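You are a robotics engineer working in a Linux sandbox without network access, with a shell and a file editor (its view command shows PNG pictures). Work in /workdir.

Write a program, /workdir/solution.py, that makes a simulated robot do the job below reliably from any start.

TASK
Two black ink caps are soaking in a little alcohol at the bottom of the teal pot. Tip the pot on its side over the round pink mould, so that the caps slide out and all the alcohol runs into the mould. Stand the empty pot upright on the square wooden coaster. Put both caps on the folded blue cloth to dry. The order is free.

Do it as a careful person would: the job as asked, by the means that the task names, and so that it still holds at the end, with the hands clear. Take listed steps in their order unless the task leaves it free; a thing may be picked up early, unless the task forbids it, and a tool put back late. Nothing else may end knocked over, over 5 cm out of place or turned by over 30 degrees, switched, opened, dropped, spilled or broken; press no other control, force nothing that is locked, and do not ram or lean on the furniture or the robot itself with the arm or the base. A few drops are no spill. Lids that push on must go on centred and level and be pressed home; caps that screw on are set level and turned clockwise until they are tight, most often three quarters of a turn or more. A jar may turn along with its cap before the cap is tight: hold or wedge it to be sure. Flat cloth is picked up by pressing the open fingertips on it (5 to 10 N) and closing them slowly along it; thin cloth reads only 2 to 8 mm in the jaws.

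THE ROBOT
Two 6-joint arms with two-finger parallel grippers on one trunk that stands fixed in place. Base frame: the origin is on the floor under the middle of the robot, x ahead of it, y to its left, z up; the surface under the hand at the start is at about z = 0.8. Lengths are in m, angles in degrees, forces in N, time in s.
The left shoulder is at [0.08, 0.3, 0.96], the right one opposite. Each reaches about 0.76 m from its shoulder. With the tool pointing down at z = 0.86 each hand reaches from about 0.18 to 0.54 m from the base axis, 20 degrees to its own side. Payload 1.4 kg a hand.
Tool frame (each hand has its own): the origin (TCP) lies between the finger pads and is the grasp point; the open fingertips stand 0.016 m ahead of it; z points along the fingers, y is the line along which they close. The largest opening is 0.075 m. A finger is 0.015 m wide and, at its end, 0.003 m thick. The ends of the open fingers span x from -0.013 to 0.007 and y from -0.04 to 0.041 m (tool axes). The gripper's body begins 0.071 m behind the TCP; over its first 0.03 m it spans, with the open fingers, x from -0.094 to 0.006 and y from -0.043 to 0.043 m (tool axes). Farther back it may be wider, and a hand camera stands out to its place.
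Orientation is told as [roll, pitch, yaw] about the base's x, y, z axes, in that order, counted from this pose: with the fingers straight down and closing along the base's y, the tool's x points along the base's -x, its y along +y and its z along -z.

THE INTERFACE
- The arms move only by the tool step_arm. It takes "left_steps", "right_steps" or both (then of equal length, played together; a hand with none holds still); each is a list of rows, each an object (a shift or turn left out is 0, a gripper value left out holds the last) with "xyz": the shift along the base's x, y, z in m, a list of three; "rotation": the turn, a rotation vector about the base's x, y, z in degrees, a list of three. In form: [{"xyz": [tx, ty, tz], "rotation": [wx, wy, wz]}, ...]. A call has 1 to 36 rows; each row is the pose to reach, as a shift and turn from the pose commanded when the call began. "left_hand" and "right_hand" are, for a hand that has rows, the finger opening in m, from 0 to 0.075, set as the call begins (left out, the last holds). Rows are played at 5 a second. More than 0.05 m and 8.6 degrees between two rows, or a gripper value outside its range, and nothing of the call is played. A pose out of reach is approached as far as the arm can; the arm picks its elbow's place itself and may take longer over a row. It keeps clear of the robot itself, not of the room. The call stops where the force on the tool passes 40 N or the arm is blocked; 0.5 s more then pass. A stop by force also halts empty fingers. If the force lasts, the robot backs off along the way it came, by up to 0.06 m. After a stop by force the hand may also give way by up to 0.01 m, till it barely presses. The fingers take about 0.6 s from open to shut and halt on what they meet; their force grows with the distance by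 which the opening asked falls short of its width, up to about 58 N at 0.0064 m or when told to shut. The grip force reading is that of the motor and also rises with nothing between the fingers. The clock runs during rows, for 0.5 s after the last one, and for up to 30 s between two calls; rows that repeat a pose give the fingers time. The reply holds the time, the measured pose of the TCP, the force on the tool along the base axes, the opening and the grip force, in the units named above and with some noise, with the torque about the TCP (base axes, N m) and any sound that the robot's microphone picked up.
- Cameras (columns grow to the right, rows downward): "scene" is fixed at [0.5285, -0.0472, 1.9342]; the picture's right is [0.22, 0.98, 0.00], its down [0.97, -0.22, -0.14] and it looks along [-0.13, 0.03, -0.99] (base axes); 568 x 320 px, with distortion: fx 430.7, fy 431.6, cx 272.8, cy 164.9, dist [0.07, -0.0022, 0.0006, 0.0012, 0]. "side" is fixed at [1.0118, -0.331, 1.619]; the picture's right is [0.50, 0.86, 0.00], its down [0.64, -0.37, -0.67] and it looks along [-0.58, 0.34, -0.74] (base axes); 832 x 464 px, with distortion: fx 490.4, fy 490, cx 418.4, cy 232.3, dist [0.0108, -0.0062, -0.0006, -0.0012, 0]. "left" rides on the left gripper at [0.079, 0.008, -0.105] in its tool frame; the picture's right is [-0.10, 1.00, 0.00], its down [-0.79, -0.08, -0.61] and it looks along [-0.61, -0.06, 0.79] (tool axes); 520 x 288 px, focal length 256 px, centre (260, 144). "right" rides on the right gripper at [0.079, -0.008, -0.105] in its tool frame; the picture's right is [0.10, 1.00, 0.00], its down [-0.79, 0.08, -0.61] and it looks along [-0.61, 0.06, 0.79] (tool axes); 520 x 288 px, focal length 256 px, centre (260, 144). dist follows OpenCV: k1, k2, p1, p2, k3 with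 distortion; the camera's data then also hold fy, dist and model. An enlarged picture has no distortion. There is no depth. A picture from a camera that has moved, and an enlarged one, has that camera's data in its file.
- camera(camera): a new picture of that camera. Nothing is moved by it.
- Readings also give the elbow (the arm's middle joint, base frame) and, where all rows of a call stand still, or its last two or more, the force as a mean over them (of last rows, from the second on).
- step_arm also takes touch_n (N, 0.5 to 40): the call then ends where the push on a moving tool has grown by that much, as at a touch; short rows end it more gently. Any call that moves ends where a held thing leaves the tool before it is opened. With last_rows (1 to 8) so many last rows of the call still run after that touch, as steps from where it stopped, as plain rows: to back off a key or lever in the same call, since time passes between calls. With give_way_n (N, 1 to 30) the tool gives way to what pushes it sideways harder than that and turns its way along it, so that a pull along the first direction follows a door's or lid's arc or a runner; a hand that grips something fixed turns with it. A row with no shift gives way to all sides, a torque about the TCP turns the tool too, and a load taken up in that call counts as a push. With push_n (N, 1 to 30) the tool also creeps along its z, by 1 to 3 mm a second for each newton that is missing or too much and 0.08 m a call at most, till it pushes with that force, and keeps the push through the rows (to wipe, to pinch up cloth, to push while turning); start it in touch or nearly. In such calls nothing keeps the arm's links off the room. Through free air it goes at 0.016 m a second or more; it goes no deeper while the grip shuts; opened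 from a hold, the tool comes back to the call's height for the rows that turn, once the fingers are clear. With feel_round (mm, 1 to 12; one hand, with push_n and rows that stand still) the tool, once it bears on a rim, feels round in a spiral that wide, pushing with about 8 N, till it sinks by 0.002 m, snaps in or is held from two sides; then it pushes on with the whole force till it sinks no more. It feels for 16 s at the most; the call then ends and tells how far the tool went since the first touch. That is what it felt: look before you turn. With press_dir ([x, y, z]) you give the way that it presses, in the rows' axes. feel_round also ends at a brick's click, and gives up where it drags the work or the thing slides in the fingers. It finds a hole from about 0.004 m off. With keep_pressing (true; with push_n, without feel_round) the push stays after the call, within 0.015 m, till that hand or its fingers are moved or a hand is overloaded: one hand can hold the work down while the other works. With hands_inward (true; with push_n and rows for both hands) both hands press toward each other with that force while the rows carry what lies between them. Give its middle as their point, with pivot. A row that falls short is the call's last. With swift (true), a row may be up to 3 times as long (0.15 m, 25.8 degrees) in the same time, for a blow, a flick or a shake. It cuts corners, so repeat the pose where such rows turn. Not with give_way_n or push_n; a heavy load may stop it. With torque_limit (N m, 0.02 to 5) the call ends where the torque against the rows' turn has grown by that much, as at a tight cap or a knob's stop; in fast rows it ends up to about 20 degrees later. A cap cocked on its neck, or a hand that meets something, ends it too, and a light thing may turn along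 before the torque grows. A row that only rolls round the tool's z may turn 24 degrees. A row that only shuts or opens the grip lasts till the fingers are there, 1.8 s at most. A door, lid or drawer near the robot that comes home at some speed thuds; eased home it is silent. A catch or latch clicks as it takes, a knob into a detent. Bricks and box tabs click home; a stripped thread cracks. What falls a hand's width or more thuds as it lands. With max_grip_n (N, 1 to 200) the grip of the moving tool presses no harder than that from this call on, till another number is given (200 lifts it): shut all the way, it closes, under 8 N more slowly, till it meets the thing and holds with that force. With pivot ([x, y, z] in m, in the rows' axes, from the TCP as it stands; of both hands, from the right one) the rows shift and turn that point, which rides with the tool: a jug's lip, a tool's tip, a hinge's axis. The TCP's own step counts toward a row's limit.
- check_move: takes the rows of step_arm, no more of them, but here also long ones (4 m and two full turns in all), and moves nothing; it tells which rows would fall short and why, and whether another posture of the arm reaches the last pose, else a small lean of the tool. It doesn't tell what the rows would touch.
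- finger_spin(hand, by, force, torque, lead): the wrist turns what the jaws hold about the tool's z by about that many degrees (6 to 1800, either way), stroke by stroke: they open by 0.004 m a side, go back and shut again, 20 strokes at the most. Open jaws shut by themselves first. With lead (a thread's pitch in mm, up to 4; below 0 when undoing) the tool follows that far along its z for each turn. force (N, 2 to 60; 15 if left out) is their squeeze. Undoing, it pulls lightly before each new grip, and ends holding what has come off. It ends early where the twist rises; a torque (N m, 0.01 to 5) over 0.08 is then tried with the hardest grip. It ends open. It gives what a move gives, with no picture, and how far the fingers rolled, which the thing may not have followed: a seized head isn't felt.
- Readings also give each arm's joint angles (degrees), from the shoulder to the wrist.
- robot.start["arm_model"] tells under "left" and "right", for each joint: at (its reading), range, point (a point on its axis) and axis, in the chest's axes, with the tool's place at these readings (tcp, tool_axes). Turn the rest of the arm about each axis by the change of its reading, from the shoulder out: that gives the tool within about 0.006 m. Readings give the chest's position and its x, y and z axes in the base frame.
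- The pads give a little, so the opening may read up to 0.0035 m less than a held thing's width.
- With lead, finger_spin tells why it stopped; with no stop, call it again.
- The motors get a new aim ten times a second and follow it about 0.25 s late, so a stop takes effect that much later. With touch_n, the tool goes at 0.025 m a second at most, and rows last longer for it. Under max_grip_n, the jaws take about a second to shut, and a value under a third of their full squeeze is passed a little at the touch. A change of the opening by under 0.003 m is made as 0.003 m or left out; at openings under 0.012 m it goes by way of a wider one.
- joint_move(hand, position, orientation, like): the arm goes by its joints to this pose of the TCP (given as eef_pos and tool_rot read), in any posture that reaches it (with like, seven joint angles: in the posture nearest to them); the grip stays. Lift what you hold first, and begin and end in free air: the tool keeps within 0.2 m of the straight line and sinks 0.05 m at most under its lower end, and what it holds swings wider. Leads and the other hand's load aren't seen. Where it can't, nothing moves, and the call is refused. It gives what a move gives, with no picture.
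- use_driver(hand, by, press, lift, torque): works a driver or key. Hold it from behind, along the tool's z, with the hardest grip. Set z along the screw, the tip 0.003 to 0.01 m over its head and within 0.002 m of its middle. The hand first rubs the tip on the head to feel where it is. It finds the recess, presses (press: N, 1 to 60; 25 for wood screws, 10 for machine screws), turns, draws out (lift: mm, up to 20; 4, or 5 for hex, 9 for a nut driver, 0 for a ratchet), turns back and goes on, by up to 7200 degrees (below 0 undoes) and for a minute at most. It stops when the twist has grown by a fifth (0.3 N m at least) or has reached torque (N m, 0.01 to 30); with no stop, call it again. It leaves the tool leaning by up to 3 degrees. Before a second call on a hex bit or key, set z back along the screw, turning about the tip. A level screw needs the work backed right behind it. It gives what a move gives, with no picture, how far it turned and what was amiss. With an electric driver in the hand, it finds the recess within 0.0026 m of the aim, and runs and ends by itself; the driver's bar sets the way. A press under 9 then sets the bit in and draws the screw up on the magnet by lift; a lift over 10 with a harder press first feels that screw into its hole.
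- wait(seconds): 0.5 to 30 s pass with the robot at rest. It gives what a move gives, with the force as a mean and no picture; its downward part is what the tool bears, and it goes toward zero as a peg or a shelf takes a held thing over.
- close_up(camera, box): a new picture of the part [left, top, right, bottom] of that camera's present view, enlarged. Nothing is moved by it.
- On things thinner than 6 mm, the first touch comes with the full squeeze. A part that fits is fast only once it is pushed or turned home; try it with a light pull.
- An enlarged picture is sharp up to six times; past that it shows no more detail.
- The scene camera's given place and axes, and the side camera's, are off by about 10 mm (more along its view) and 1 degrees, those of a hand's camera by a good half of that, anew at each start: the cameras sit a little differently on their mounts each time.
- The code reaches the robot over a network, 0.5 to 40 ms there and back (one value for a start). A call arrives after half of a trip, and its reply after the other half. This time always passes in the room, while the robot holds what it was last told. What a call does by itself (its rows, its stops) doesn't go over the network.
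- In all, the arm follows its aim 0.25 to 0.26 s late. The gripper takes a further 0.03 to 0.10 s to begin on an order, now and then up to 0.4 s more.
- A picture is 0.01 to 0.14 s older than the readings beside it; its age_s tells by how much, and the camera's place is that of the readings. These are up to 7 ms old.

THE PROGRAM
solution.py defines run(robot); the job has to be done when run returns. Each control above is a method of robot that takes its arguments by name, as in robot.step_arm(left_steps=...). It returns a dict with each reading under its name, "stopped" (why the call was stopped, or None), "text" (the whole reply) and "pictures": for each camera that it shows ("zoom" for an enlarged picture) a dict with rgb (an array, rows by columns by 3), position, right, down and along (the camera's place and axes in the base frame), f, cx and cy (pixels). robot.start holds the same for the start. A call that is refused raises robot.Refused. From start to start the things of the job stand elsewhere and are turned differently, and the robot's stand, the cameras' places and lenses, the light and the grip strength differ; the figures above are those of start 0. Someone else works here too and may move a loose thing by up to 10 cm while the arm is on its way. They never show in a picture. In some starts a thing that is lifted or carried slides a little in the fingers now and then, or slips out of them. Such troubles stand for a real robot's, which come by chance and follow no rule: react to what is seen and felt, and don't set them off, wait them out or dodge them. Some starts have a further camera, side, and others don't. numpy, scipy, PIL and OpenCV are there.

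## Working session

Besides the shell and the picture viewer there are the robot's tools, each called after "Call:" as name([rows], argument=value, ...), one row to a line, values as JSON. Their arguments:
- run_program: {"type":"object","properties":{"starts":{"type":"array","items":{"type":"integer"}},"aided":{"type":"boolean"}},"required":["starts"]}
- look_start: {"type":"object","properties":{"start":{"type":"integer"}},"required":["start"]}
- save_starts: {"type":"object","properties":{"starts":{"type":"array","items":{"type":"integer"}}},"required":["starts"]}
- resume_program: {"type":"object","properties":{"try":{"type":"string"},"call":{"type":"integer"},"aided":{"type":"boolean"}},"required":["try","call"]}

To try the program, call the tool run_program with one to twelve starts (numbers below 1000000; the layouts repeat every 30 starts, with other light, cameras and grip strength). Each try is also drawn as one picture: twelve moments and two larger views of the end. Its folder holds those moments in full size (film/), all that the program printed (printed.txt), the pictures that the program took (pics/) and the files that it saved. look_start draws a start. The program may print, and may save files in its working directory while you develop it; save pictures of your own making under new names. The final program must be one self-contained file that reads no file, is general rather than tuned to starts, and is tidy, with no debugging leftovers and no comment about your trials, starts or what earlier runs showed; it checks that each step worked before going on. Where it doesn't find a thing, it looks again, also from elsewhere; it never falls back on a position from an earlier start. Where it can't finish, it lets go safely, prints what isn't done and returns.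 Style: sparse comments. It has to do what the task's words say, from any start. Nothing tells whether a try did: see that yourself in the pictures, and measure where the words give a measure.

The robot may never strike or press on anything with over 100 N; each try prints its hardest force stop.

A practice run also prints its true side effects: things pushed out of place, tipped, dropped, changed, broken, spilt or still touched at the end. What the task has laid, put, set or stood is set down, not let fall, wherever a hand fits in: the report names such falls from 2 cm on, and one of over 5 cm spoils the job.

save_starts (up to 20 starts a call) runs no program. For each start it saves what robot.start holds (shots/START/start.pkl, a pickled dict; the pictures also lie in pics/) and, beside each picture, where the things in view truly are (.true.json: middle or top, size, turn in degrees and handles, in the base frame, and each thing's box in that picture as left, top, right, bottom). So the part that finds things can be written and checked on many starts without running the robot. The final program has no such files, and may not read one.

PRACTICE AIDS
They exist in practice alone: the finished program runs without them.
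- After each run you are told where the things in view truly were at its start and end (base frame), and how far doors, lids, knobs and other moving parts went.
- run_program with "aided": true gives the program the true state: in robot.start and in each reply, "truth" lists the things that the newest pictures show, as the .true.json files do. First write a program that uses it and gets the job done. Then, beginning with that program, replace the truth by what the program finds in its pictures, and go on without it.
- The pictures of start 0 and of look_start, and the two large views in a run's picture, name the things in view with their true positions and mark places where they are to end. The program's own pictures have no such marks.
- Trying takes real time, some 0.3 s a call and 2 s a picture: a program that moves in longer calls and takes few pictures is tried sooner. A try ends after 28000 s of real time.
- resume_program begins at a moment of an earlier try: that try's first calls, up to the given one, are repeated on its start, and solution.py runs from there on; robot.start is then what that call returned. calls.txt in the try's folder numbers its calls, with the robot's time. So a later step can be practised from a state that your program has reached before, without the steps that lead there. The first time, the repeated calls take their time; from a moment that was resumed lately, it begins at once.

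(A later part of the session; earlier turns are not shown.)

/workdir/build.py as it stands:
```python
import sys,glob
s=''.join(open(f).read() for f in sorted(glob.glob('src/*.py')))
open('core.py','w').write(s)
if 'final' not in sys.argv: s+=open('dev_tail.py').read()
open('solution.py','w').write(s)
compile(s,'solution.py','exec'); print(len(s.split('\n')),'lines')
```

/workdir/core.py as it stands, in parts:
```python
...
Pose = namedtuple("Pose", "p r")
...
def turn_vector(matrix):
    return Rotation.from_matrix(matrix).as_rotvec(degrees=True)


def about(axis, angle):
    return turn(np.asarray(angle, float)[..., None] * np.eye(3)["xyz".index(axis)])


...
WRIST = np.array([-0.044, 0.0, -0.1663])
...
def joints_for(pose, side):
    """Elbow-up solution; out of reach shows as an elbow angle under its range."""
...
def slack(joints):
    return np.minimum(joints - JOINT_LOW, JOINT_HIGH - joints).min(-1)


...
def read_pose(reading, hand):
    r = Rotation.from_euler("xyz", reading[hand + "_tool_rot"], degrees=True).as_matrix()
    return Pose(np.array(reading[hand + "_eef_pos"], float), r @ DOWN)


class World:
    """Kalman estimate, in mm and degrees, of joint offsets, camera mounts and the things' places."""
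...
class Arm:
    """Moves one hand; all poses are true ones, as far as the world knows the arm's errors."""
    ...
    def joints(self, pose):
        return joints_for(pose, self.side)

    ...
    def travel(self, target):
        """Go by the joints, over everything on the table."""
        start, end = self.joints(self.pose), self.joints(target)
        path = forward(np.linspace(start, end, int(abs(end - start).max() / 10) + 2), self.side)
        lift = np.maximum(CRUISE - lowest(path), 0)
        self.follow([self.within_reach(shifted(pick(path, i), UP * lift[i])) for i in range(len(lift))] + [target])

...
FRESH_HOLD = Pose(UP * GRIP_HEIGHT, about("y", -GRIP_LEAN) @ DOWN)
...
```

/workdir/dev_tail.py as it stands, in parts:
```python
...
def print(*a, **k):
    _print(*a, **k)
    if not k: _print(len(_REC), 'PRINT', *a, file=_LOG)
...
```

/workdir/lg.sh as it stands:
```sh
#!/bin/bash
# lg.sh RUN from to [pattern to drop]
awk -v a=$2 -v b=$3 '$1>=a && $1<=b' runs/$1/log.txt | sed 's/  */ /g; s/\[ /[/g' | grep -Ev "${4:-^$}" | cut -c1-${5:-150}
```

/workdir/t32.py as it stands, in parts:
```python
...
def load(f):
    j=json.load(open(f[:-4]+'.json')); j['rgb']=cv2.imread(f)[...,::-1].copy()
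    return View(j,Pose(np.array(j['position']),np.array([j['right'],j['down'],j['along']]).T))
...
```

Call:
run_program(starts=[1,2,3,4,5,6,7,8], aided=true)

```text
start 1: the program ran to its end; ended at 301 s after 202 calls; force stops 0; side effects: none; picture: runs/047_start1/film.png
truly, at the start (base frame, m): tool pot middle [0.43, -0.05, 0.837], turned -90.0 degrees; coaster mould middle [0.411, 0.06, 0.807], turned -178.0 degrees; wooden coaster middle [0.444, -0.211, 0.806], turned 172.0 degrees; ink bottle cap middle [0.43, -0.063, 0.821], turned -90.0 degrees; folded cleaning cloth middle [0.38, 0.387, 0.81], turned -47.0 degrees; ink bottle cap middle [0.565, -0.346, 0.873], turned -86.0 degrees; white ink bottle middle [0.565, -0.346, 0.843], turned -86.0 degrees; mixing cup middle [0.565, 0.37, 0.833], turned -94.0 degrees; ink bottle cap middle [0.561, -0.401, 0.873], turned -71.0 degrees; teal ink bottle middle [0.561, -0.401, 0.843], turned -71.0 degrees; ink bottle cap middle [0.561, -0.458, 0.873], turned -70.0 degrees; blue ink bottle middle [0.561, -0.458, 0.843], turned -70.0 degrees; mixing cup middle [0.575, 0.455, 0.833], turned -108.0 degrees; red ink bottle middle [0.647, -0.373, 0.843], turned -89.0 degrees; ink bottle cap middle [0.563, -0.519, 0.873], turned -89.0 degrees; ink bottle cap middle [0.646, -0.429, 0.873], turned -69.0 degrees
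truly, at the end (base frame, m): tool pot middle [0.452, -0.209, 0.849], turned -172.0 degrees; coaster mould middle [0.412, 0.059, 0.807], turned -178.0 degrees; wooden coaster middle [0.444, -0.211, 0.806], turned 172.0 degrees; ink bottle cap middle [0.425, 0.035, 0.813], turned 22.0 degrees; folded cleaning cloth middle [0.38, 0.387, 0.81], turned -47.0 degrees; ink bottle cap middle [0.432, 0.06, 0.813], turned 49.0 degrees; ink bottle cap middle [0.561, -0.458, 0.873], turned -70.0 degrees; ink bottle cap middle [0.561, -0.401, 0.873], turned -71.0 degrees; ink bottle cap middle [0.563, -0.519, 0.873], turned -89.0 degrees; blue ink bottle middle [0.561, -0.458, 0.843], turned -70.0 degrees; ink bottle cap middle [0.565, -0.346, 0.873], turned -86.0 degrees; teal ink bottle middle [0.561, -0.401, 0.843], turned -71.0 degrees; ink bottle cap middle [0.562, -0.576, 0.873], turned -106.0 degrees; purple ink bottle middle [0.563, -0.519, 0.843], turned -89.0 degrees; white ink bottle middle [0.565, -0.346, 0.843], turned -86.0 degrees; mixing cup middle [0.575, 0.455, 0.833], turned -108.0 degrees
truly, parts that move: drive socket turns from 0 (shut) to 360 (open) degrees: 0 at the start, 0 to 0 on the way, 0 at the end; turner switch turns from -12 (shut) to 12 (open) degrees: -12 at the start, -12 to -12 on the way, -12 at the end
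test drop 0
Setback: test drop.
Not done: not both caps are on the cloth.

start 2: the program ran to its end; ended at 311 s after 204 calls; force stops 0; side effects: none; picture: runs/047_start2/film.png
truly, at the start (base frame, m): tool pot middle [0.48, -0.05, 0.837], turned -90.0 degrees; coaster mould middle [0.403, 0.089, 0.807], turned -5.0 degrees; wooden coaster middle [0.483, -0.204, 0.806], turned -1.0 degrees; ink bottle cap middle [0.48, -0.063, 0.821], turned -90.0 degrees; folded cleaning cloth middle [0.407, 0.316, 0.81], turned -1.0 degrees; ink bottle cap middle [0.48, -0.037, 0.821], turned -90.0 degrees; ink bottle cap middle [0.615, -0.346, 0.873], turned -86.0 degrees; white ink bottle middle [0.615, -0.346, 0.843], turned -86.0 degrees; mixing cup middle [0.615, 0.37, 0.833], turned -94.0 degrees; ink bottle cap middle [0.611, -0.401, 0.873], turned -71.0 degrees; teal ink bottle middle [0.611, -0.401, 0.843], turned -71.0 degrees; ink bottle cap middle [0.611, -0.458, 0.873], turned -70.0 degrees; blue ink bottle middle [0.611, -0.458, 0.843], turned -70.0 degrees; mixing cup middle [0.625, 0.455, 0.833], turned -108.0 degrees; ink bottle cap middle [0.613, -0.519, 0.873], turned -89.0 degrees; red ink bottle middle [0.697, -0.373, 0.843], turned -89.0 degrees
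truly, at the end (base frame, m): tool pot middle [0.489, -0.202, 0.849], turned 167.0 degrees; coaster mould middle [0.403, 0.088, 0.807], turned -7.0 degrees; wooden coaster middle [0.483, -0.204, 0.806], turned -1.0 degrees; ink bottle cap middle [0.396, 0.075, 0.813], turned -178.0 degrees; folded cleaning cloth middle [0.407, 0.316, 0.81], turned -1.0 degrees; ink bottle cap middle [0.421, 0.086, 0.813], turned -126.0 degrees; ink bottle cap middle [0.611, -0.458, 0.873], turned -70.0 degrees; ink bottle cap middle [0.611, -0.401, 0.873], turned -71.0 degrees; ink bottle cap middle [0.613, -0.519, 0.873], turned -89.0 degrees; blue ink bottle middle [0.611, -0.458, 0.843], turned -70.0 degrees; ink bottle cap middle [0.615, -0.346, 0.873], turned -86.0 degrees; teal ink bottle middle [0.611, -0.401, 0.843], turned -71.0 degrees; purple ink bottle middle [0.613, -0.519, 0.843], turned -89.0 degrees; ink bottle cap middle [0.612, -0.576, 0.873], turned -106.0 degrees; white ink bottle middle [0.615, -0.346, 0.843], turned -86.0 degrees; pink ink bottle middle [0.612, -0.576, 0.843], turned -106.0 degrees
truly, parts that move: drive socket turns from 0 (shut) to 360 (open) degrees: 0 at the start, 0 to 0 on the way, 0 at the end; turner switch turns from -12 (shut) to 12 (open) degrees: -12 at the start, -12 to -12 on the way, -12 at the end
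test drop 0
Setback: test drop.
Not done: not both caps are on the cloth.

start 3: the program ran to its end; ended at 408 s after 293 calls; force stops 0; side effects: tool pot tipped; tool pot was dropped, not set down; picture: runs/047_start3/film.png
truly, at the start (base frame, m): tool pot middle [0.53, -0.1, 0.837], turned -90.0 degrees; coaster mould middle [0.46, 0.006, 0.807], turned -3.0 degrees; wooden coaster middle [0.475, -0.245, 0.806], turned 103.0 degrees; ink bottle cap middle [0.53, -0.113, 0.821], turned -90.0 degrees; folded cleaning cloth middle [0.477, 0.246, 0.81], turned 14.0 degrees; ink bottle cap middle [0.53, -0.087, 0.821], turned -90.0 degrees; mixing cup middle [0.665, 0.32, 0.833], turned -94.0 degrees; ink bottle cap middle [0.665, -0.396, 0.873], turned -86.0 degrees; white ink bottle middle [0.665, -0.396, 0.843], turned -86.0 degrees; ink bottle cap middle [0.661, -0.451, 0.873], turned -71.0 degrees; mixing cup middle [0.675, 0.405, 0.833], turned -108.0 degrees; teal ink bottle middle [0.661, -0.451, 0.843], turned -71.0 degrees; ink bottle cap middle [0.661, -0.508, 0.873], turned -70.0 degrees; blue ink bottle middle [0.661, -0.508, 0.843], turned -70.0 degrees; red ink bottle middle [0.747, -0.423, 0.843], turned -89.0 degrees; ink bottle cap middle [0.663, -0.569, 0.873], turned -89.0 degrees
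truly, at the end (base frame, m): tool pot middle [0.414, -0.123, 0.834], turned -138.0 degrees; coaster mould middle [0.46, 0.006, 0.807], turned -3.0 degrees; wooden coaster middle [0.475, -0.245, 0.806], turned 103.0 degrees; ink bottle cap middle [0.452, -0.002, 0.813], turned -106.0 degrees; folded cleaning cloth middle [0.477, 0.246, 0.81], turned 14.0 degrees; ink bottle cap middle [0.479, 0.009, 0.813], turned -134.0 degrees; ink bottle cap middle [0.661, -0.451, 0.873], turned -71.0 degrees; ink bottle cap middle [0.661, -0.508, 0.873], turned -70.0 degrees; ink bottle cap middle [0.665, -0.396, 0.873], turned -86.0 degrees; teal ink bottle middle [0.661, -0.451, 0.843], turned -71.0 degrees; blue ink bottle middle [0.661, -0.508, 0.843], turned -70.0 degrees; white ink bottle middle [0.665, -0.396, 0.843], turned -86.0 degrees; ink bottle cap middle [0.663, -0.569, 0.873], turned -89.0 degrees; purple ink bottle middle [0.663, -0.569, 0.843], turned -89.0 degrees; ink bottle cap middle [0.662, -0.626, 0.873], turned -106.0 degrees; mixing cup middle [0.675, 0.405, 0.833], turned -108.0 degrees
truly, parts that move: drive socket turns from 0 (shut) to 360 (open) degrees: 0 at the start, 0 to 0 on the way, 0 at the end; turner switch turns from -12 (shut) to 12 (open) degrees: -12 at the start, -12 to -12 on the way, -12 at the end
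test drop 3
Setback: test drop.
Setback: the pot is not to be seen where it was.
Setback: the right arm fell short.
Setback: the right arm fell short.
Setback: the right arm fell short.
Setback: the right arm fell short.
Setback: the right arm fell short.
Setback: the right arm fell short.
Setback: the right arm fell short.
Setback: the right arm fell short.
Setback: the right arm fell short.
Setback: the right arm fell short.
Setback: the right arm fell short.
Setback: the right arm fell short.
Setback: the right arm fell short.
Setback: the right arm fell short.
Setback: the right arm fell short.
Setback: the right arm fell short.
Setback: the right arm fell short.
Setback: the right arm fell short.
Setback: the right arm fell short.
Setback: the right arm fell short.
Setback: the right arm fell short.
Setback: the right arm fell short.
Setback: the right arm fell short.
Setback: the right arm fell short.
Setback: the right arm fell short.
Setback: the right arm fell short.
Setback: the right arm fell short.
Setback: the right arm fell short.
Setback: the right arm fell short.
Setback: the right arm fell short.
Setback: the right arm fell short.
Setback: the right arm fell short.
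Setback: the right arm fell short.
Setback: the right arm fell short.
Setback: the right arm fell short.
Not done: the pot is not on the coaster; not both caps are on the cloth.

start 4: the program ran to its end; ended at 499 s after 309 calls; force stops 0; side effects: tool pot tipped; picture: runs/047_start4/film.png
truly, at the start (base frame, m): tool pot middle [0.43, -0.05, 0.837], turned -90.0 degrees; coaster mould middle [0.385, 0.065, 0.807], turned -16.0 degrees; wooden coaster middle [0.382, -0.251, 0.806], turned -168.0 degrees; ink bottle cap middle [0.43, -0.063, 0.821], turned -90.0 degrees; folded cleaning cloth middle [0.354, 0.322, 0.81], turned -49.0 degrees; ink bottle cap middle [0.565, -0.346, 0.873], turned -86.0 degrees; white ink bottle middle [0.565, -0.346, 0.843], turned -86.0 degrees; mixing cup middle [0.565, 0.37, 0.833], turned -94.0 degrees; ink bottle cap middle [0.561, -0.401, 0.873], turned -71.0 degrees; teal ink bottle middle [0.561, -0.401, 0.843], turned -71.0 degrees; ink bottle cap middle [0.561, -0.458, 0.873], turned -70.0 degrees; blue ink bottle middle [0.561, -0.458, 0.843], turned -70.0 degrees; mixing cup middle [0.575, 0.455, 0.833], turned -108.0 degrees; red ink bottle middle [0.647, -0.373, 0.843], turned -89.0 degrees; ink bottle cap middle [0.563, -0.519, 0.873], turned -89.0 degrees; ink bottle cap middle [0.646, -0.429, 0.873], turned -69.0 degrees
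truly, at the end (base frame, m): tool pot middle [0.492, 0.002, 0.834], turned 61.0 degrees; coaster mould middle [0.385, 0.065, 0.807], turned -16.0 degrees; wooden coaster middle [0.382, -0.251, 0.806], turned -168.0 degrees; ink bottle cap middle [0.379, 0.076, 0.813], turned 103.0 degrees; folded cleaning cloth middle [0.354, 0.322, 0.81], turned -49.0 degrees; ink bottle cap middle [0.413, 0.064, 0.813], turned 126.0 degrees; ink bottle cap middle [0.561, -0.458, 0.873], turned -70.0 degrees; ink bottle cap middle [0.561, -0.401, 0.873], turned -71.0 degrees; ink bottle cap middle [0.563, -0.519, 0.873], turned -89.0 degrees; blue ink bottle middle [0.561, -0.458, 0.843], turned -70.0 degrees; ink bottle cap middle [0.565, -0.346, 0.873], turned -86.0 degrees; teal ink bottle middle [0.561, -0.401, 0.843], turned -71.0 degrees; ink bottle cap middle [0.562, -0.576, 0.873], turned -106.0 degrees; purple ink bottle middle [0.563, -0.519, 0.843], turned -89.0 degrees; white ink bottle middle [0.565, -0.346, 0.843], turned -86.0 degrees; mixing cup middle [0.575, 0.455, 0.833], turned -108.0 degrees
truly, parts that move: drive socket turns from 0 (shut) to 360 (open) degrees: 0 at the start, 0 to 0 on the way, 0 at the end; turner switch turns from -12 (shut) to 12 (open) degrees: -12 at the start, -12 to -12 on the way, -12 at the end
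test drop 2
Setback: test drop.
Setback: the pot is not to be seen where it was.
Setback: the pot is not to be seen where it was.
Setback: the pot is not to be seen where it was.
Setback: the pot is not to be seen where it was.
Setback: the pot is not to be seen where it was.
Setback: the pot is not to be seen where it was.
Setback: the pot is not to be seen where it was.
Setback: the pot is not to be seen where it was.
Setback: the pot is not to be seen where it was.
Not done: the pot is not on the coaster; not both caps are on the cloth.

start 5: the program ran to its end; ended at 329 s after 216 calls; force stops 0; side effects: none; picture: runs/047_start5/film.png
truly, at the start (base frame, m): tool pot middle [0.48, -0.1, 0.837], turned -90.0 degrees; coaster mould middle [0.48, 0.012, 0.807], turned 105.0 degrees; wooden coaster middle [0.415, -0.238, 0.806], turned -13.0 degrees; ink bottle cap middle [0.48, -0.113, 0.821], turned -90.0 degrees; folded cleaning cloth middle [0.381, 0.33, 0.81], turned 95.0 degrees; ink bottle cap middle [0.48, -0.087, 0.821], turned -90.0 degrees; mixing cup middle [0.615, 0.32, 0.833], turned -94.0 degrees; ink bottle cap middle [0.615, -0.396, 0.873], turned -86.0 degrees; white ink bottle middle [0.615, -0.396, 0.843], turned -86.0 degrees; mixing cup middle [0.625, 0.405, 0.833], turned -108.0 degrees; ink bottle cap middle [0.611, -0.451, 0.873], turned -71.0 degrees; teal ink bottle middle [0.611, -0.451, 0.843], turned -71.0 degrees; ink bottle cap middle [0.611, -0.508, 0.873], turned -70.0 degrees; blue ink bottle middle [0.611, -0.508, 0.843], turned -70.0 degrees; red ink bottle middle [0.697, -0.423, 0.843], turned -89.0 degrees; ink bottle cap middle [0.613, -0.569, 0.873], turned -89.0 degrees
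truly, at the end (base frame, m): tool pot middle [0.42, -0.236, 0.849], turned -54.0 degrees; coaster mould middle [0.479, 0.014, 0.807], turned 104.0 degrees; wooden coaster middle [0.415, -0.238, 0.806], turned -13.0 degrees; ink bottle cap middle [0.47, 0.009, 0.813], turned 31.0 degrees; folded cleaning cloth middle [0.381, 0.33, 0.81], turned 95.0 degrees; ink bottle cap middle [0.47, 0.048, 0.813], turned 126.0 degrees; ink bottle cap middle [0.611, -0.451, 0.873], turned -71.0 degrees; ink bottle cap middle [0.611, -0.508, 0.873], turned -70.0 degrees; ink bottle cap middle [0.615, -0.396, 0.873], turned -86.0 degrees; teal ink bottle middle [0.611, -0.451, 0.843], turned -71.0 degrees; blue ink bottle middle [0.611, -0.508, 0.843], turned -70.0 degrees; white ink bottle middle [0.615, -0.396, 0.843], turned -86.0 degrees; ink bottle cap middle [0.613, -0.569, 0.873], turned -89.0 degrees; purple ink bottle middle [0.613, -0.569, 0.843], turned -89.0 degrees; ink bottle cap middle [0.612, -0.626, 0.873], turned -106.0 degrees; mixing cup middle [0.625, 0.405, 0.833], turned -108.0 degrees
truly, parts that move: drive socket turns from 0 (shut) to 360 (open) degrees: 0 at the start, 0 to 0 on the way, 0 at the end; turner switch turns from -12 (shut) to 12 (open) degrees: -12 at the start, -12 to -12 on the way, -12 at the end
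test drop 1
Setback: test drop.
Not done: not both caps are on the cloth.

start 6: the program ran to its end; ended at 366 s after 234 calls; force stops 0; side effects: none; picture: runs/047_start6/film.png
truly, at the start (base frame, m): tool pot middle [0.48, -0.1, 0.837], turned -90.0 degrees; coaster mould middle [0.463, 0.071, 0.807], turned -155.0 degrees; wooden coaster middle [0.432, -0.258, 0.806], turned 20.0 degrees; ink bottle cap middle [0.48, -0.113, 0.821], turned -90.0 degrees; folded cleaning cloth middle [0.409, 0.272, 0.81], turned 179.0 degrees; ink bottle cap middle [0.48, -0.087, 0.821], turned -90.0 degrees; mixing cup middle [0.615, 0.32, 0.833], turned -94.0 degrees; ink bottle cap middle [0.615, -0.396, 0.873], turned -86.0 degrees; white ink bottle middle [0.615, -0.396, 0.843], turned -86.0 degrees; mixing cup middle [0.625, 0.405, 0.833], turned -108.0 degrees; ink bottle cap middle [0.611, -0.451, 0.873], turned -71.0 degrees; teal ink bottle middle [0.611, -0.451, 0.843], turned -71.0 degrees; ink bottle cap middle [0.611, -0.508, 0.873], turned -70.0 degrees; blue ink bottle middle [0.611, -0.508, 0.843], turned -70.0 degrees; red ink bottle middle [0.697, -0.423, 0.843], turned -89.0 degrees; ink bottle cap middle [0.613, -0.569, 0.873], turned -89.0 degrees
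truly, at the end (base frame, m): tool pot middle [0.438, -0.259, 0.849], turned -80.0 degrees; coaster mould middle [0.463, 0.071, 0.807], turned -155.0 degrees; wooden coaster middle [0.432, -0.258, 0.806], turned 20.0 degrees; ink bottle cap middle [0.46, 0.084, 0.813], turned -115.0 degrees; folded cleaning cloth middle [0.409, 0.272, 0.81], turned 179.0 degrees; ink bottle cap middle [0.434, 0.087, 0.813], turned -63.0 degrees; ink bottle cap middle [0.611, -0.451, 0.873], turned -71.0 degrees; ink bottle cap middle [0.611, -0.508, 0.873], turned -70.0 degrees; ink bottle cap middle [0.615, -0.396, 0.873], turned -86.0 degrees; teal ink bottle middle [0.611, -0.451, 0.843], turned -71.0 degrees; blue ink bottle middle [0.611, -0.508, 0.843], turned -70.0 degrees; white ink bottle middle [0.615, -0.396, 0.843], turned -86.0 degrees; ink bottle cap middle [0.613, -0.569, 0.873], turned -89.0 degrees; purple ink bottle middle [0.613, -0.569, 0.843], turned -89.0 degrees; ink bottle cap middle [0.612, -0.626, 0.873], turned -106.0 degrees; mixing cup middle [0.625, 0.405, 0.833], turned -108.0 degrees
truly, parts that move: drive socket turns from 0 (shut) to 360 (open) degrees: 0 at the start, 0 to 0 on the way, 0 at the end; turner switch turns from -12 (shut) to 12 (open) degrees: -12 at the start, -12 to -12 on the way, -12 at the end
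Setback: stopped in row 8 (right hand): the held thing left the tool; the commanded pose is now the measured one.
test drop 2
Setback: test drop.
Not done: not both caps are on the cloth.

start 7: the program ran to its end; ended at 586 s after 377 calls; force stops 0; side effects: tool pot tipped; tool pot was dropped, not set down; picture: runs/047_start7/film.png
truly, at the start (base frame, m): tool pot middle [0.53, -0.05, 0.837], turned -90.0 degrees; coaster mould middle [0.517, 0.076, 0.807], turned 117.0 degrees; wooden coaster middle [0.53, -0.189, 0.806], turned 72.0 degrees; folded cleaning cloth middle [0.459, 0.399, 0.81], turned -13.0 degrees; ink bottle cap middle [0.53, -0.037, 0.821], turned -90.0 degrees; ink bottle cap middle [0.665, -0.346, 0.873], turned -86.0 degrees; white ink bottle middle [0.665, -0.346, 0.843], turned -86.0 degrees; mixing cup middle [0.665, 0.37, 0.833], turned -94.0 degrees; ink bottle cap middle [0.661, -0.401, 0.873], turned -71.0 degrees; teal ink bottle middle [0.661, -0.401, 0.843], turned -71.0 degrees; ink bottle cap middle [0.661, -0.458, 0.873], turned -70.0 degrees; blue ink bottle middle [0.661, -0.458, 0.843], turned -70.0 degrees; mixing cup middle [0.675, 0.455, 0.833], turned -108.0 degrees; ink bottle cap middle [0.663, -0.519, 0.873], turned -89.0 degrees; purple ink bottle middle [0.663, -0.519, 0.843], turned -89.0 degrees; red ink bottle middle [0.747, -0.373, 0.843], turned -89.0 degrees
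truly, at the end (base frame, m): tool pot middle [0.536, -0.047, 0.834], turned 170.0 degrees; coaster mould middle [0.517, 0.076, 0.807], turned 117.0 degrees; wooden coaster middle [0.53, -0.189, 0.806], turned 72.0 degrees; ink bottle cap middle [0.492, 0.102, 0.821], turned 37.0 degrees; folded cleaning cloth middle [0.459, 0.399, 0.81], turned -13.0 degrees; ink bottle cap middle [0.536, 0.096, 0.814], turned 175.0 degrees; ink bottle cap middle [0.661, -0.458, 0.873], turned -70.0 degrees; mixing cup middle [0.665, 0.37, 0.833], turned -94.0 degrees; ink bottle cap middle [0.661, -0.401, 0.873], turned -71.0 degrees; mixing cup middle [0.675, 0.455, 0.833], turned -108.0 degrees; ink bottle cap middle [0.663, -0.519, 0.873], turned -89.0 degrees; blue ink bottle middle [0.661, -0.458, 0.843], turned -70.0 degrees; teal ink bottle middle [0.661, -0.401, 0.843], turned -71.0 degrees; ink bottle cap middle [0.665, -0.346, 0.873], turned -86.0 degrees; ink bottle cap middle [0.662, -0.576, 0.873], turned -106.0 degrees; purple ink bottle middle [0.663, -0.519, 0.843], turned -89.0 degrees
truly, parts that move: drive socket turns from 0 (shut) to 360 (open) degrees: 0 at the start, 0 to 0 on the way, 0 at the end; turner switch turns from -12 (shut) to 12 (open) degrees: -12 at the start, -12 to -12 on the way, -12 at the end
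test drop 3
Setback: test drop.
Setback: the pot is not to be seen where it was.
Setback: the pot is not where it was.
Setback: the pot is not to be seen where it was.
Setback: the pot is not to be seen where it was.
Setback: the pot is not where it was.
Setback: the pot is not to be seen where it was.
Setback: the pot is not where it was.
Setback: the pot is not to be seen where it was.
Setback: the pot is not to be seen where it was.
Not done: the pot is not on the coaster; not both caps are on the cloth.

start 8: the program ran to its end; ended at 378 s after 268 calls; force stops 0; side effects: none; picture: runs/047_start8/film.png
truly, at the start (base frame, m): tool pot middle [0.53, -0.05, 0.837], turned -90.0 degrees; coaster mould middle [0.439, 0.124, 0.807], turned 11.0 degrees; wooden coaster middle [0.515, -0.288, 0.806], turned 54.0 degrees; folded cleaning cloth middle [0.48, 0.376, 0.81], turned 113.0 degrees; ink bottle cap middle [0.665, -0.346, 0.873], turned -86.0 degrees; white ink bottle middle [0.665, -0.346, 0.843], turned -86.0 degrees; ink bottle cap middle [0.661, -0.401, 0.873], turned -71.0 degrees; mixing cup middle [0.665, 0.37, 0.833], turned -94.0 degrees; teal ink bottle middle [0.661, -0.401, 0.843], turned -71.0 degrees; ink bottle cap middle [0.661, -0.458, 0.873], turned -70.0 degrees; blue ink bottle middle [0.661, -0.458, 0.843], turned -70.0 degrees; mixing cup middle [0.675, 0.455, 0.833], turned -108.0 degrees; ink bottle cap middle [0.663, -0.519, 0.873], turned -89.0 degrees; purple ink bottle middle [0.663, -0.519, 0.843], turned -89.0 degrees; red ink bottle middle [0.747, -0.373, 0.843], turned -89.0 degrees; ink bottle cap middle [0.746, -0.429, 0.873], turned -69.0 degrees
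truly, at the end (base frame, m): tool pot middle [0.52, -0.29, 0.849], turned -178.0 degrees; coaster mould middle [0.439, 0.124, 0.807], turned 11.0 degrees; wooden coaster middle [0.515, -0.288, 0.806], turned 54.0 degrees; ink bottle cap middle [0.432, 0.132, 0.813], turned -143.0 degrees; folded cleaning cloth middle [0.48, 0.376, 0.81], turned 113.0 degrees; ink bottle cap middle [0.464, 0.14, 0.816], turned -35.0 degrees; ink bottle cap middle [0.661, -0.458, 0.873], turned -70.0 degrees; ink bottle cap middle [0.661, -0.401, 0.873], turned -71.0 degrees; ink bottle cap middle [0.663, -0.519, 0.873], turned -89.0 degrees; blue ink bottle middle [0.661, -0.458, 0.843], turned -70.0 degrees; teal ink bottle middle [0.661, -0.401, 0.843], turned -71.0 degrees; ink bottle cap middle [0.665, -0.346, 0.873], turned -86.0 degrees; ink bottle cap middle [0.662, -0.576, 0.873], turned -106.0 degrees; purple ink bottle middle [0.663, -0.519, 0.843], turned -89.0 degrees; white ink bottle middle [0.665, -0.346, 0.843], turned -86.0 degrees; pink ink bottle middle [0.662, -0.576, 0.843], turned -106.0 degrees
truly, parts that move: drive socket turns from 0 (shut) to 360 (open) degrees: 0 at the start, 0 to 0 on the way, 0 at the end; turner switch turns from -12 (shut) to 12 (open) degrees: -12 at the start, -12 to -12 on the way, -12 at the end
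test drop 0
Setback: test drop.
Not done: not both caps are on the cloth.
```

```bash
cd /workdir && for d in runs/*; do if grep -qE "slipped out of the right|right hand\): the held" $d/printed.txt 2>/dev/null; then echo -n "$d: "; if [ -f $d/log.txt ]; then grep -E "^[0-9]+ (== (take|carry|pour|stand)|grip|PRINT Setback)" $d/log.txt | head -6 | cut -c1-32 | tr '\n' '|'; fi; echo; fi; done | cut -c1-220; grep -lE "slipped out of the left|left hand\): the held" runs/*/printed.txt | wc -l; ls runs | wc -l
```

```text
runs/012_start15: 34 == take 69.2|49 grip True 67.5 33.5|50 == pour 94.4|50 == carry 94.4|53 PRINT Setback: something slip|65 == take 125.1|
runs/031_start143: 
runs/040_start154: 
runs/044_start160: 
runs/044_start161: 
runs/047_start6: 40 == take 72.8|61 grip True 67.4 34.8|63 == pour 107.2|63 == carry 107.2|69 PRINT Setback: stopped in row|81 == take 140.7|
13
168
```

```bash
cd /workdir && n=$(grep -m1 DROP runs/047_start3/log.txt | cut -d' ' -f1); ./lg.sh 047_start3 $((n-3)) $((n+42)) 'xxx' 140
```

```text
129 mv r 1 [446.5 -126.6 907.2] err [-2.2 0.3 -3.5] 2.1 q [29 5 135 -18 -17 12] w 67.5 F [2.6, 2.7, -2.6]
131 hold None p [0.7 -0.6 56.7] r [-0.4 2.1 0.3] tilt 2.4 (3, array([-10.1, -9.7, 2.1]), [0.846, 0.925])
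132 mv r 1 [458.3 -190.7 911. ] err [-0.1 1. 0.4] 2.1 q [12 2 140 -22 10 -4] w 67.5 F [2.5, 0.3, -2.7]
132 DROP 3 [456.3 -188.6 854.4]
133 PRINT Setback: test drop.
133 == recover
134 == let_go 191.3
135 mv r 6 [462.6 -189.7 920.5] err [-0. -0.1 0.1] 0.0 q [12 1 140 -23 10 -4] w 75.1 F [2.7, 0.7, -1.9]
136 mv r 1 [451. -195.9 939. ] err [6.8 1.7 10.1] 2.1 q [11 -4 142 -22 11 -4] w 75.1 F [5.8, 1.9, -1.0]
137 mv r 1 [425.6 -204.9 937.8] err [-0.2 0.5 0.6] 0.3 q [10 -10 146 -17 12 -5] w 75.1 F [2.5, 1.8, -0.6]
138 mv r 1 [407.3 -213.7 945.9] err [-0.2 -0.4 0.3] 0.2 q [9 -17 148 -13 13 -5] w 75.1 F [3.2, 2.6, 0.2]
139 mv r 6 [407.2 -213.8 945.8] err [-0.1 -0.1 -0.1] 0.0 q [9 -17 148 -13 13 -6] w 75.1 F [3.0, 1.0, 0.3]
140 mv r 11 [278.2 -448.1 978.1] err [-1.8 1.9 -1.9] 0.7 q [-34 8 97 75 1 -4] w 75.1 F [-2.1, 1.2, -1.5]
141 surprise pot 30 False 0.71 [-60.3 54. 3.1 -12.7 -0.9]
141 look scene cloth:0.79[-11. -3.5] coaster:0.96[-14.7 -10.2] mould:0.91[-11. -5.6] pot:0.71[-12.8 -9.5]
142 look side coaster:1.00[-14.7 -10.1] mould:0.83[-11. -5.6] cloth:0.74[-11.1 -3.6] pot:0.45[-7. -8.8]
143 look scene cloth:0.78[-11.1 -3.6] coaster:0.96[-14.7 -10.1] mould:0.93[-11. -5.6] pot:0.65[-7. -8.8]
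144 look side coaster:1.00[-14.7 -10.1] mould:0.87[-11. -5.6] cloth:0.71[-11.1 -3.6] pot:0.50[-7. -8.8]
145 mv l 3 [279.7 449.7 1020.1] err [-0.3 -0.3 0.1] 0.2 q [48 -11 107 77 -37 101] w 75.1 F [0.1, 1.1, 0.1]
146 look scene cloth:0.78[-11.1 -3.6] mould:0.94[-11. -5.6] coaster:0.91[-14.7 -10.1] pot:0.65[-7. -8.8]
147 look side coaster:1.00[-14.7 -10.1] mould:0.86[-11. -5.6] cloth:0.71[-11.1 -3.6] pot:0.49[-7. -8.8]
147 == take 210.3
148 mv r 11 [323.9 -129.3 900.6] err [1.8 -0.7 2.6] 1.1 q [52 -12 153 -10 -46 33] w 75.1 F [0.3, -0.1, 2.3]
149 mv r 1 [320.7 -130.1 881.4] err [-1.4 -1.5 -1.6] 0.6 q [53 -8 155 -15 -47 33] w 75.1 F [0.4, -0.3, 1.6]
151 look right 
151 PRINT Setback: the pot is not to be seen where it was.
151 == recover
152 == let_go 221.3
153 mv r 6 [320.5 -130. 881.4] err [-0.1 0.1 0. ] 0.0 q [53 -8 155 -15 -47 33] w 75.1 F [0.3, -0.7, 1.4]
154 mv r 1 [318. -128.7 881.5] err [17.4 0.4 -8.1] 0.4 q [54 -8 155 -14 -47 34] w 75.1 F [3.2, 2.5, -0.5]
155 PRINT Setback: the right arm fell short.
155 == recover
156 == let_go 226.5
157 mv r 6 [317.8 -128.8 881.4] err [-0.1 -0. -0.1] 0.0 q [54 -8 155 -15 -47 34] w 75.1 F [1.8, 2.0, -1.4]
158 mv r 1 [317.8 -128.8 881.4] err [20. -0.8 -8.3] 0.0 q [54 -8 155 -15 -47 34] w 75.1 F [1.9, 2.0, -1.5]
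159 PRINT Setback: the right arm fell short.
159 == recover
160 == let_go 231.6
161 mv r 6 [317.6 -128.9 881.3] err [-0.1 -0. 0. ] 0.0 q [54 -8 155 -14 -47 34] w 75.1 F [2.9, 1.2, -1.2]
162 mv r 1 [317.6 -128.9 881.3] err [20. -0.9 -8.3] 0.0 q [54 -8 155 -14 -47 34] w 75.1 F [2.0, 1.8, -1.5]
163 PRINT Setback: the right arm fell short.
163 == recover
164 == let_go 236.7
165 mv r 6 [317. -128.8 881. ] err [-0.5 0.2 -0.3] 0.0 q [54 -8 155 -14 -48 34] w 75.1 F [1.7, 1.6, -1.2]
166 mv r 1 [317. -128.8 881. ] err [20. -0.9 -8.3] 0.0 q [54 -8 155 -14 -48 34] w 75.1 F [1.8, 0.9, -0.5]
167 PRINT Setback: the right arm fell short.
167 == recover
168 == let_go 241.8
169 mv r 6 [316.9 -128.8 881. ] err [0. 0. 0.1] 0.0 q [54 -8 156 -14 -48 34] w 75.1 F [2.4, 1.1, -0.9]
170 mv r 1 [316.8 -128.8 881. ] err [19.9 -0.9 -8.3] 0.0 q [54 -8 156 -14 -48 34] w 75.1 F [2.0, 1.4, -1.6]
171 PRINT Setback: the right arm fell short.
171 == recover
172 == let_go 246.8
173 mv r 6 [316.7 -128.8 881. ] err [-0.1 0. -0. ] 0.1 q [54 -8 156 -15 -47 34] w 75.1 F [2.9, 2.2, -0.6]
174 mv r 1 [316.7 -128.8 881. ] err [20. -0.8 -8.3] 0.0 q [54 -8 156 -15 -47 34] w 75.1 F [2.3, 0.4, -2.0]
```

```bash
cd /workdir && python3 - <<'EOF'
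import pickle
s,rec=pickle.load(open('runs/047_start3/rec.pkl','rb'))
print(rec[153][2]['text'][:900])
EOF
grep -h "Setback" runs/*/printed.txt | sed 's/row [0-9]*/row N/' | cut -c1-90 | sort | uniq -c | sort -rn | head -20; grep -l "fell short" runs/*/printed.txt
```

```text
time_s: 224.3
left_eef_pos: [0.2785, 0.4564, 1.02]
left_tool_rot: [15.7, -34.4, -56.3]
left_wrist_force: [0.2, 0.2, -0.2]
left_moment: [0.0, 0.02, 0.0]
left_gripper_width: 0.0751
left_gripper_force: 0.0
left_joint angles: [-49.4, -10.6, 0.0, 107.3, 75.2, 53.3, -98.2]
left_elbow: [0.042, 0.2782, 1.2198]
right_eef_pos: [0.3217, -0.11, 0.8941]
right_tool_rot: [15.3, -64.1, -16.4]
right_wrist_force: [3.2, 2.5, -0.5]
right_moment: [0.03, -0.01, 0.08]
right_gripper_width: 0.0751
right_gripper_force: 0.1
right_joint angles: [54.8, -8.5, 0.0, 155.0, -18.1, 137.4, 37.7]
right_elbow: [0.049, -0.3152, 1.221]
right hand out of reach, approached as far as the arm can: row 2 (row 2: the arm would meet the robot's body; short by 0.004 m and 0.0 degrees)
right joints allow a turn about the tool's z of: [80.0, -160.0]
chest position: [-0.0001, 0.0002, 0.9601]
chest axes: [[1.0, 0.0, 0.0], [0.0, 1.0, 0.0]
     35 Setback: the right arm fell short.
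     16 Setback: the pot is not to be seen where it was.
     12 Setback: the pot is not where it was.
     11 Setback: something slipped out of the left hand.
     10 Setback: the fingers missed the pot.
      8 Setback: test drop.
      6 Setback: something slipped out of the right hand.
      5 Setback: the fingers did not get a good hold of the cap.
      3 Setback: the left arm was stopped: stopped in row N (left hand): the arm was blocked (hand
      3 Setback: the cap is not where it was.
      3 Setback: something is in the hand's way.
      2 Setback: the left arm was stopped: stopped in row N (left hand): the held thing left the t
      2 Setback: the fingers missed the cap.
      2     raise Setback(f"the {self.hand} arm fell short")
      1 Setback: stopped in row N (right hand): the held thing left the tool; the commanded pose i
      1 Setback: stopped in row N (right hand): the force on the tool passed its limit at 40 N (th
      1 Setback: stopped in row N (left hand): the held thing left the tool; the commanded pose is
      1 <run_path>.Setback: the right arm was stopped: stopped in row N (right hand): the arm was 
      1 <run_path>.Setback: the right arm fell short
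      1 <run_path>.Setback: the left arm fell short
runs/015_start12/printed.txt
runs/020_start101/printed.txt
runs/047_start3/printed.txt
```

```bash
cd /workdir && python3 build.py final >/dev/null && cp core.py solution.py && cat >> solution.py <<'EOF'

def run(robot):
    import pickle
    w = World(robot); arm = Arm(w, 'right'); out = []
    arm.travel(Pose(np.array([0.45, -0.2, 0.95]), about('z', 15) @ FRESH_HOLD.r))
    o = read_pose(w.reading, 'right')
    for y in (-0.2, -0.1, 0.0, 0.08):
        for yaw in (-20, 0, 20, 40, 60, 80):
            for x in np.arange(0.38, 0.19, -0.02):
                t = Pose(np.array([x, y, 0.885]), about('z', yaw) @ FRESH_HOLD.r)
                if slack(arm.joints(t)) < 0: continue
                r = robot.check_move(right_steps=[{'xyz': (t.p - o.p).tolist(), 'rotation': turn_vector(t.r @ o.r.T).tolist()}])
                out.append((x, y, yaw, r['text']))
    pickle.dump(out, open('probe.pkl', 'wb')); print(len(out))
EOF
```

```text
(no output)
```

Call:
run_program(starts=[0], aided=true)

```text
start 0: the program ran to its end; ended at 6 s after 228 calls; force stops 0; side effects: none; picture: runs/048_start0/film.png
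truly, at the start (base frame, m): tool pot middle [0.53, -0.05, 0.837], turned -90.0 degrees; coaster mould middle [0.466, 0.088, 0.807], turned -92.0 degrees; wooden coaster middle [0.565, -0.3, 0.806], turned 6.0 degrees; ink bottle cap middle [0.53, -0.063, 0.821], turned -90.0 degrees; folded cleaning cloth middle [0.468, 0.376, 0.81], turned -128.0 degrees; ink bottle cap middle [0.53, -0.037, 0.821], turned -90.0 degrees; ink bottle cap middle [0.665, -0.346, 0.873], turned -86.0 degrees; white ink bottle middle [0.665, -0.346, 0.843], turned -86.0 degrees; mixing cup middle [0.665, 0.37, 0.833], turned -94.0 degrees; ink bottle cap middle [0.661, -0.401, 0.873], turned -71.0 degrees; teal ink bottle middle [0.661, -0.401, 0.843], turned -71.0 degrees; ink bottle cap middle [0.661, -0.458, 0.873], turned -70.0 degrees; blue ink bottle middle [0.661, -0.458, 0.843], turned -70.0 degrees; mixing cup middle [0.675, 0.455, 0.833], turned -108.0 degrees; ink bottle cap middle [0.663, -0.519, 0.873], turned -89.0 degrees; purple ink bottle middle [0.663, -0.519, 0.843], turned -89.0 degrees
truly, at the end (base frame, m): tool pot middle [0.53, -0.05, 0.837], turned -90.0 degrees; coaster mould middle [0.466, 0.088, 0.807], turned -92.0 degrees; wooden coaster middle [0.565, -0.3, 0.806], turned 6.0 degrees; ink bottle cap middle [0.53, -0.063, 0.821], turned -90.0 degrees; folded cleaning cloth middle [0.468, 0.376, 0.81], turned -128.0 degrees; ink bottle cap middle [0.53, -0.037, 0.821], turned -90.0 degrees; ink bottle cap middle [0.665, -0.346, 0.873], turned -86.0 degrees; mixing cup middle [0.665, 0.37, 0.833], turned -94.0 degrees; white ink bottle middle [0.665, -0.346, 0.843], turned -86.0 degrees; ink bottle cap middle [0.661, -0.401, 0.873], turned -71.0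 degrees; teal ink bottle middle [0.661, -0.401, 0.843], turned -71.0 degrees; mixing cup middle [0.675, 0.455, 0.833], turned -108.0 degrees; ink bottle cap middle [0.661, -0.458, 0.873], turned -70.0 degrees; blue ink bottle middle [0.661, -0.458, 0.843], turned -70.0 degrees; red ink bottle middle [0.747, -0.373, 0.843], turned -89.0 degrees; black tumbler middle [0.8, -0.065, 0.895], turned 90.0 degrees
227
```

```bash
cd /workdir && cp final_v22.py solution.py; python3 - <<'EOF'
import pickle,glob,re,numpy as np
from core import *
R=pickle.load(open(sorted(glob.glob('runs/*/probe.pkl'))[-1],'rb'))
print(R[0][3][:200]); done=set()
for x,y,yaw,t in R:
    bad='short' in t and 'no row' not in t.lower() and ('would' in t or 'limit' in t)
    if 'body' in t or 'itself' in t or 'short by' in t:
        if (y,yaw) in done: continue
        done.add((y,yaw))
        p=Pose(np.array([x,y,0.885]),about('z',yaw)@FRESH_HOLD.r); w=p.p+p.r@WRIST
        m=re.search(r'\(?row \d+[^:]*: ([^;]*); short by ([\d.]+)',t)
        print(round(x,2),y,yaw,'wrist',(w*1000).round(),'q',joints_for(p,-1).round(),m.groups() if m else t[:120])
EOF
```

```text
every row is in reach
0.3 -0.2 -20 wrist [ 180. -156. 1000.] q [ 50. -17. 157.   6. -57.  52.] ("the arm would meet the robot's body", '0.019')
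0.32 -0.2 0 wrist [ 192. -200. 1000.] q [ 37. -25. 168. -20. -33.  19.] ("the arm would meet the robot's body", '0.003')
0.3 -0.2 20 wrist [ 180. -244. 1000.] q [ 25. -41. 175. -17.  -5.   2.] ("the arm would meet the robot's body", '0.013')
0.28 -0.2 40 wrist [ 182. -282. 1000.] q [  8. -46. 175.  -8.  28. -16.] ("the arm would meet the robot's body", '0.007')
0.24 -0.2 60 wrist [ 176. -311. 1000.] q [ -5. -45. 170.  16.  54. -45.] ("the arm would meet the robot's body", '0.009')
0.3 -0.1 -20 wrist [ 180.  -56. 1000.] q [ 64.   7. 133.  28. -62.  77.] ("the arm would meet the robot's body", '0.024')
0.32 -0.1 0 wrist [ 192. -100. 1000.] q [ 57.  -4. 151. -14. -48.  35.] ("the arm would meet the robot's body", '0.004')
0.3 -0.1 20 wrist [ 180. -144. 1000.] q [ 53. -14. 163. -27. -29.  16.] ("the arm would meet the robot's body", '0.016')
0.28 -0.1 40 wrist [ 182. -182. 1000.] q [ 44. -23. 169. -29.  -4.   2.] ("the arm would meet the robot's body", '0.009')
0.24 -0.1 60 wrist [ 176. -211. 1000.] q [ 38. -33. 172. -20.  20. -11.] ("the arm would meet the robot's body", '0.009')
0.3 0.0 -20 wrist [ 180.   44. 1000.] q [ 71.  28. 104.  50. -63.  92.] ("the arm would meet the robot's body", '0.031')
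0.32 0.0 0 wrist [ 192.    0. 1000.] q [ 66.  14. 128.  -1. -55.  46.] ("the arm would meet the robot's body", '0.006')
0.3 0.0 20 wrist [ 180.  -44. 1000.] q [ 65.   6. 144. -24. -39.  24.] ("the arm would meet the robot's body", '0.023')
0.28 0.0 40 wrist [ 182.  -82. 1000.] q [ 61.  -1. 153. -34. -18.  10.] ("the arm would meet the robot's body", '0.013')
0.24 0.0 60 wrist [ 176. -111. 1000.] q [ 58.  -7. 159. -35.   1.  -1.] ("the arm would meet the robot's body", '0.012')
0.3 0.08 -20 wrist [ 180.  124. 1000.] q [ 74.  46.  74.  68. -63.  99.] ("the arm would meet the robot's body", '0.038')
0.32 0.08 0 wrist [ 192.   80. 1000.] q [ 71.  29. 106.  12. -57.  53.] ("the arm would meet the robot's body", '0.006')
0.3 0.08 20 wrist [ 180.   36. 1000.] q [ 70.  19. 125. -16. -43.  29.] ("the arm would meet the robot's body", '0.027')
0.28 0.08 40 wrist [ 182.   -2. 1000.] q [ 68.  13. 136. -29. -25.  13.] ("the arm would meet the robot's body", '0.013')
0.24 0.08 60 wrist [ 176.  -31. 1000.] q [ 67.   8. 143. -35.  -6.   3.] ("the arm would meet the robot's body", '0.012')
```

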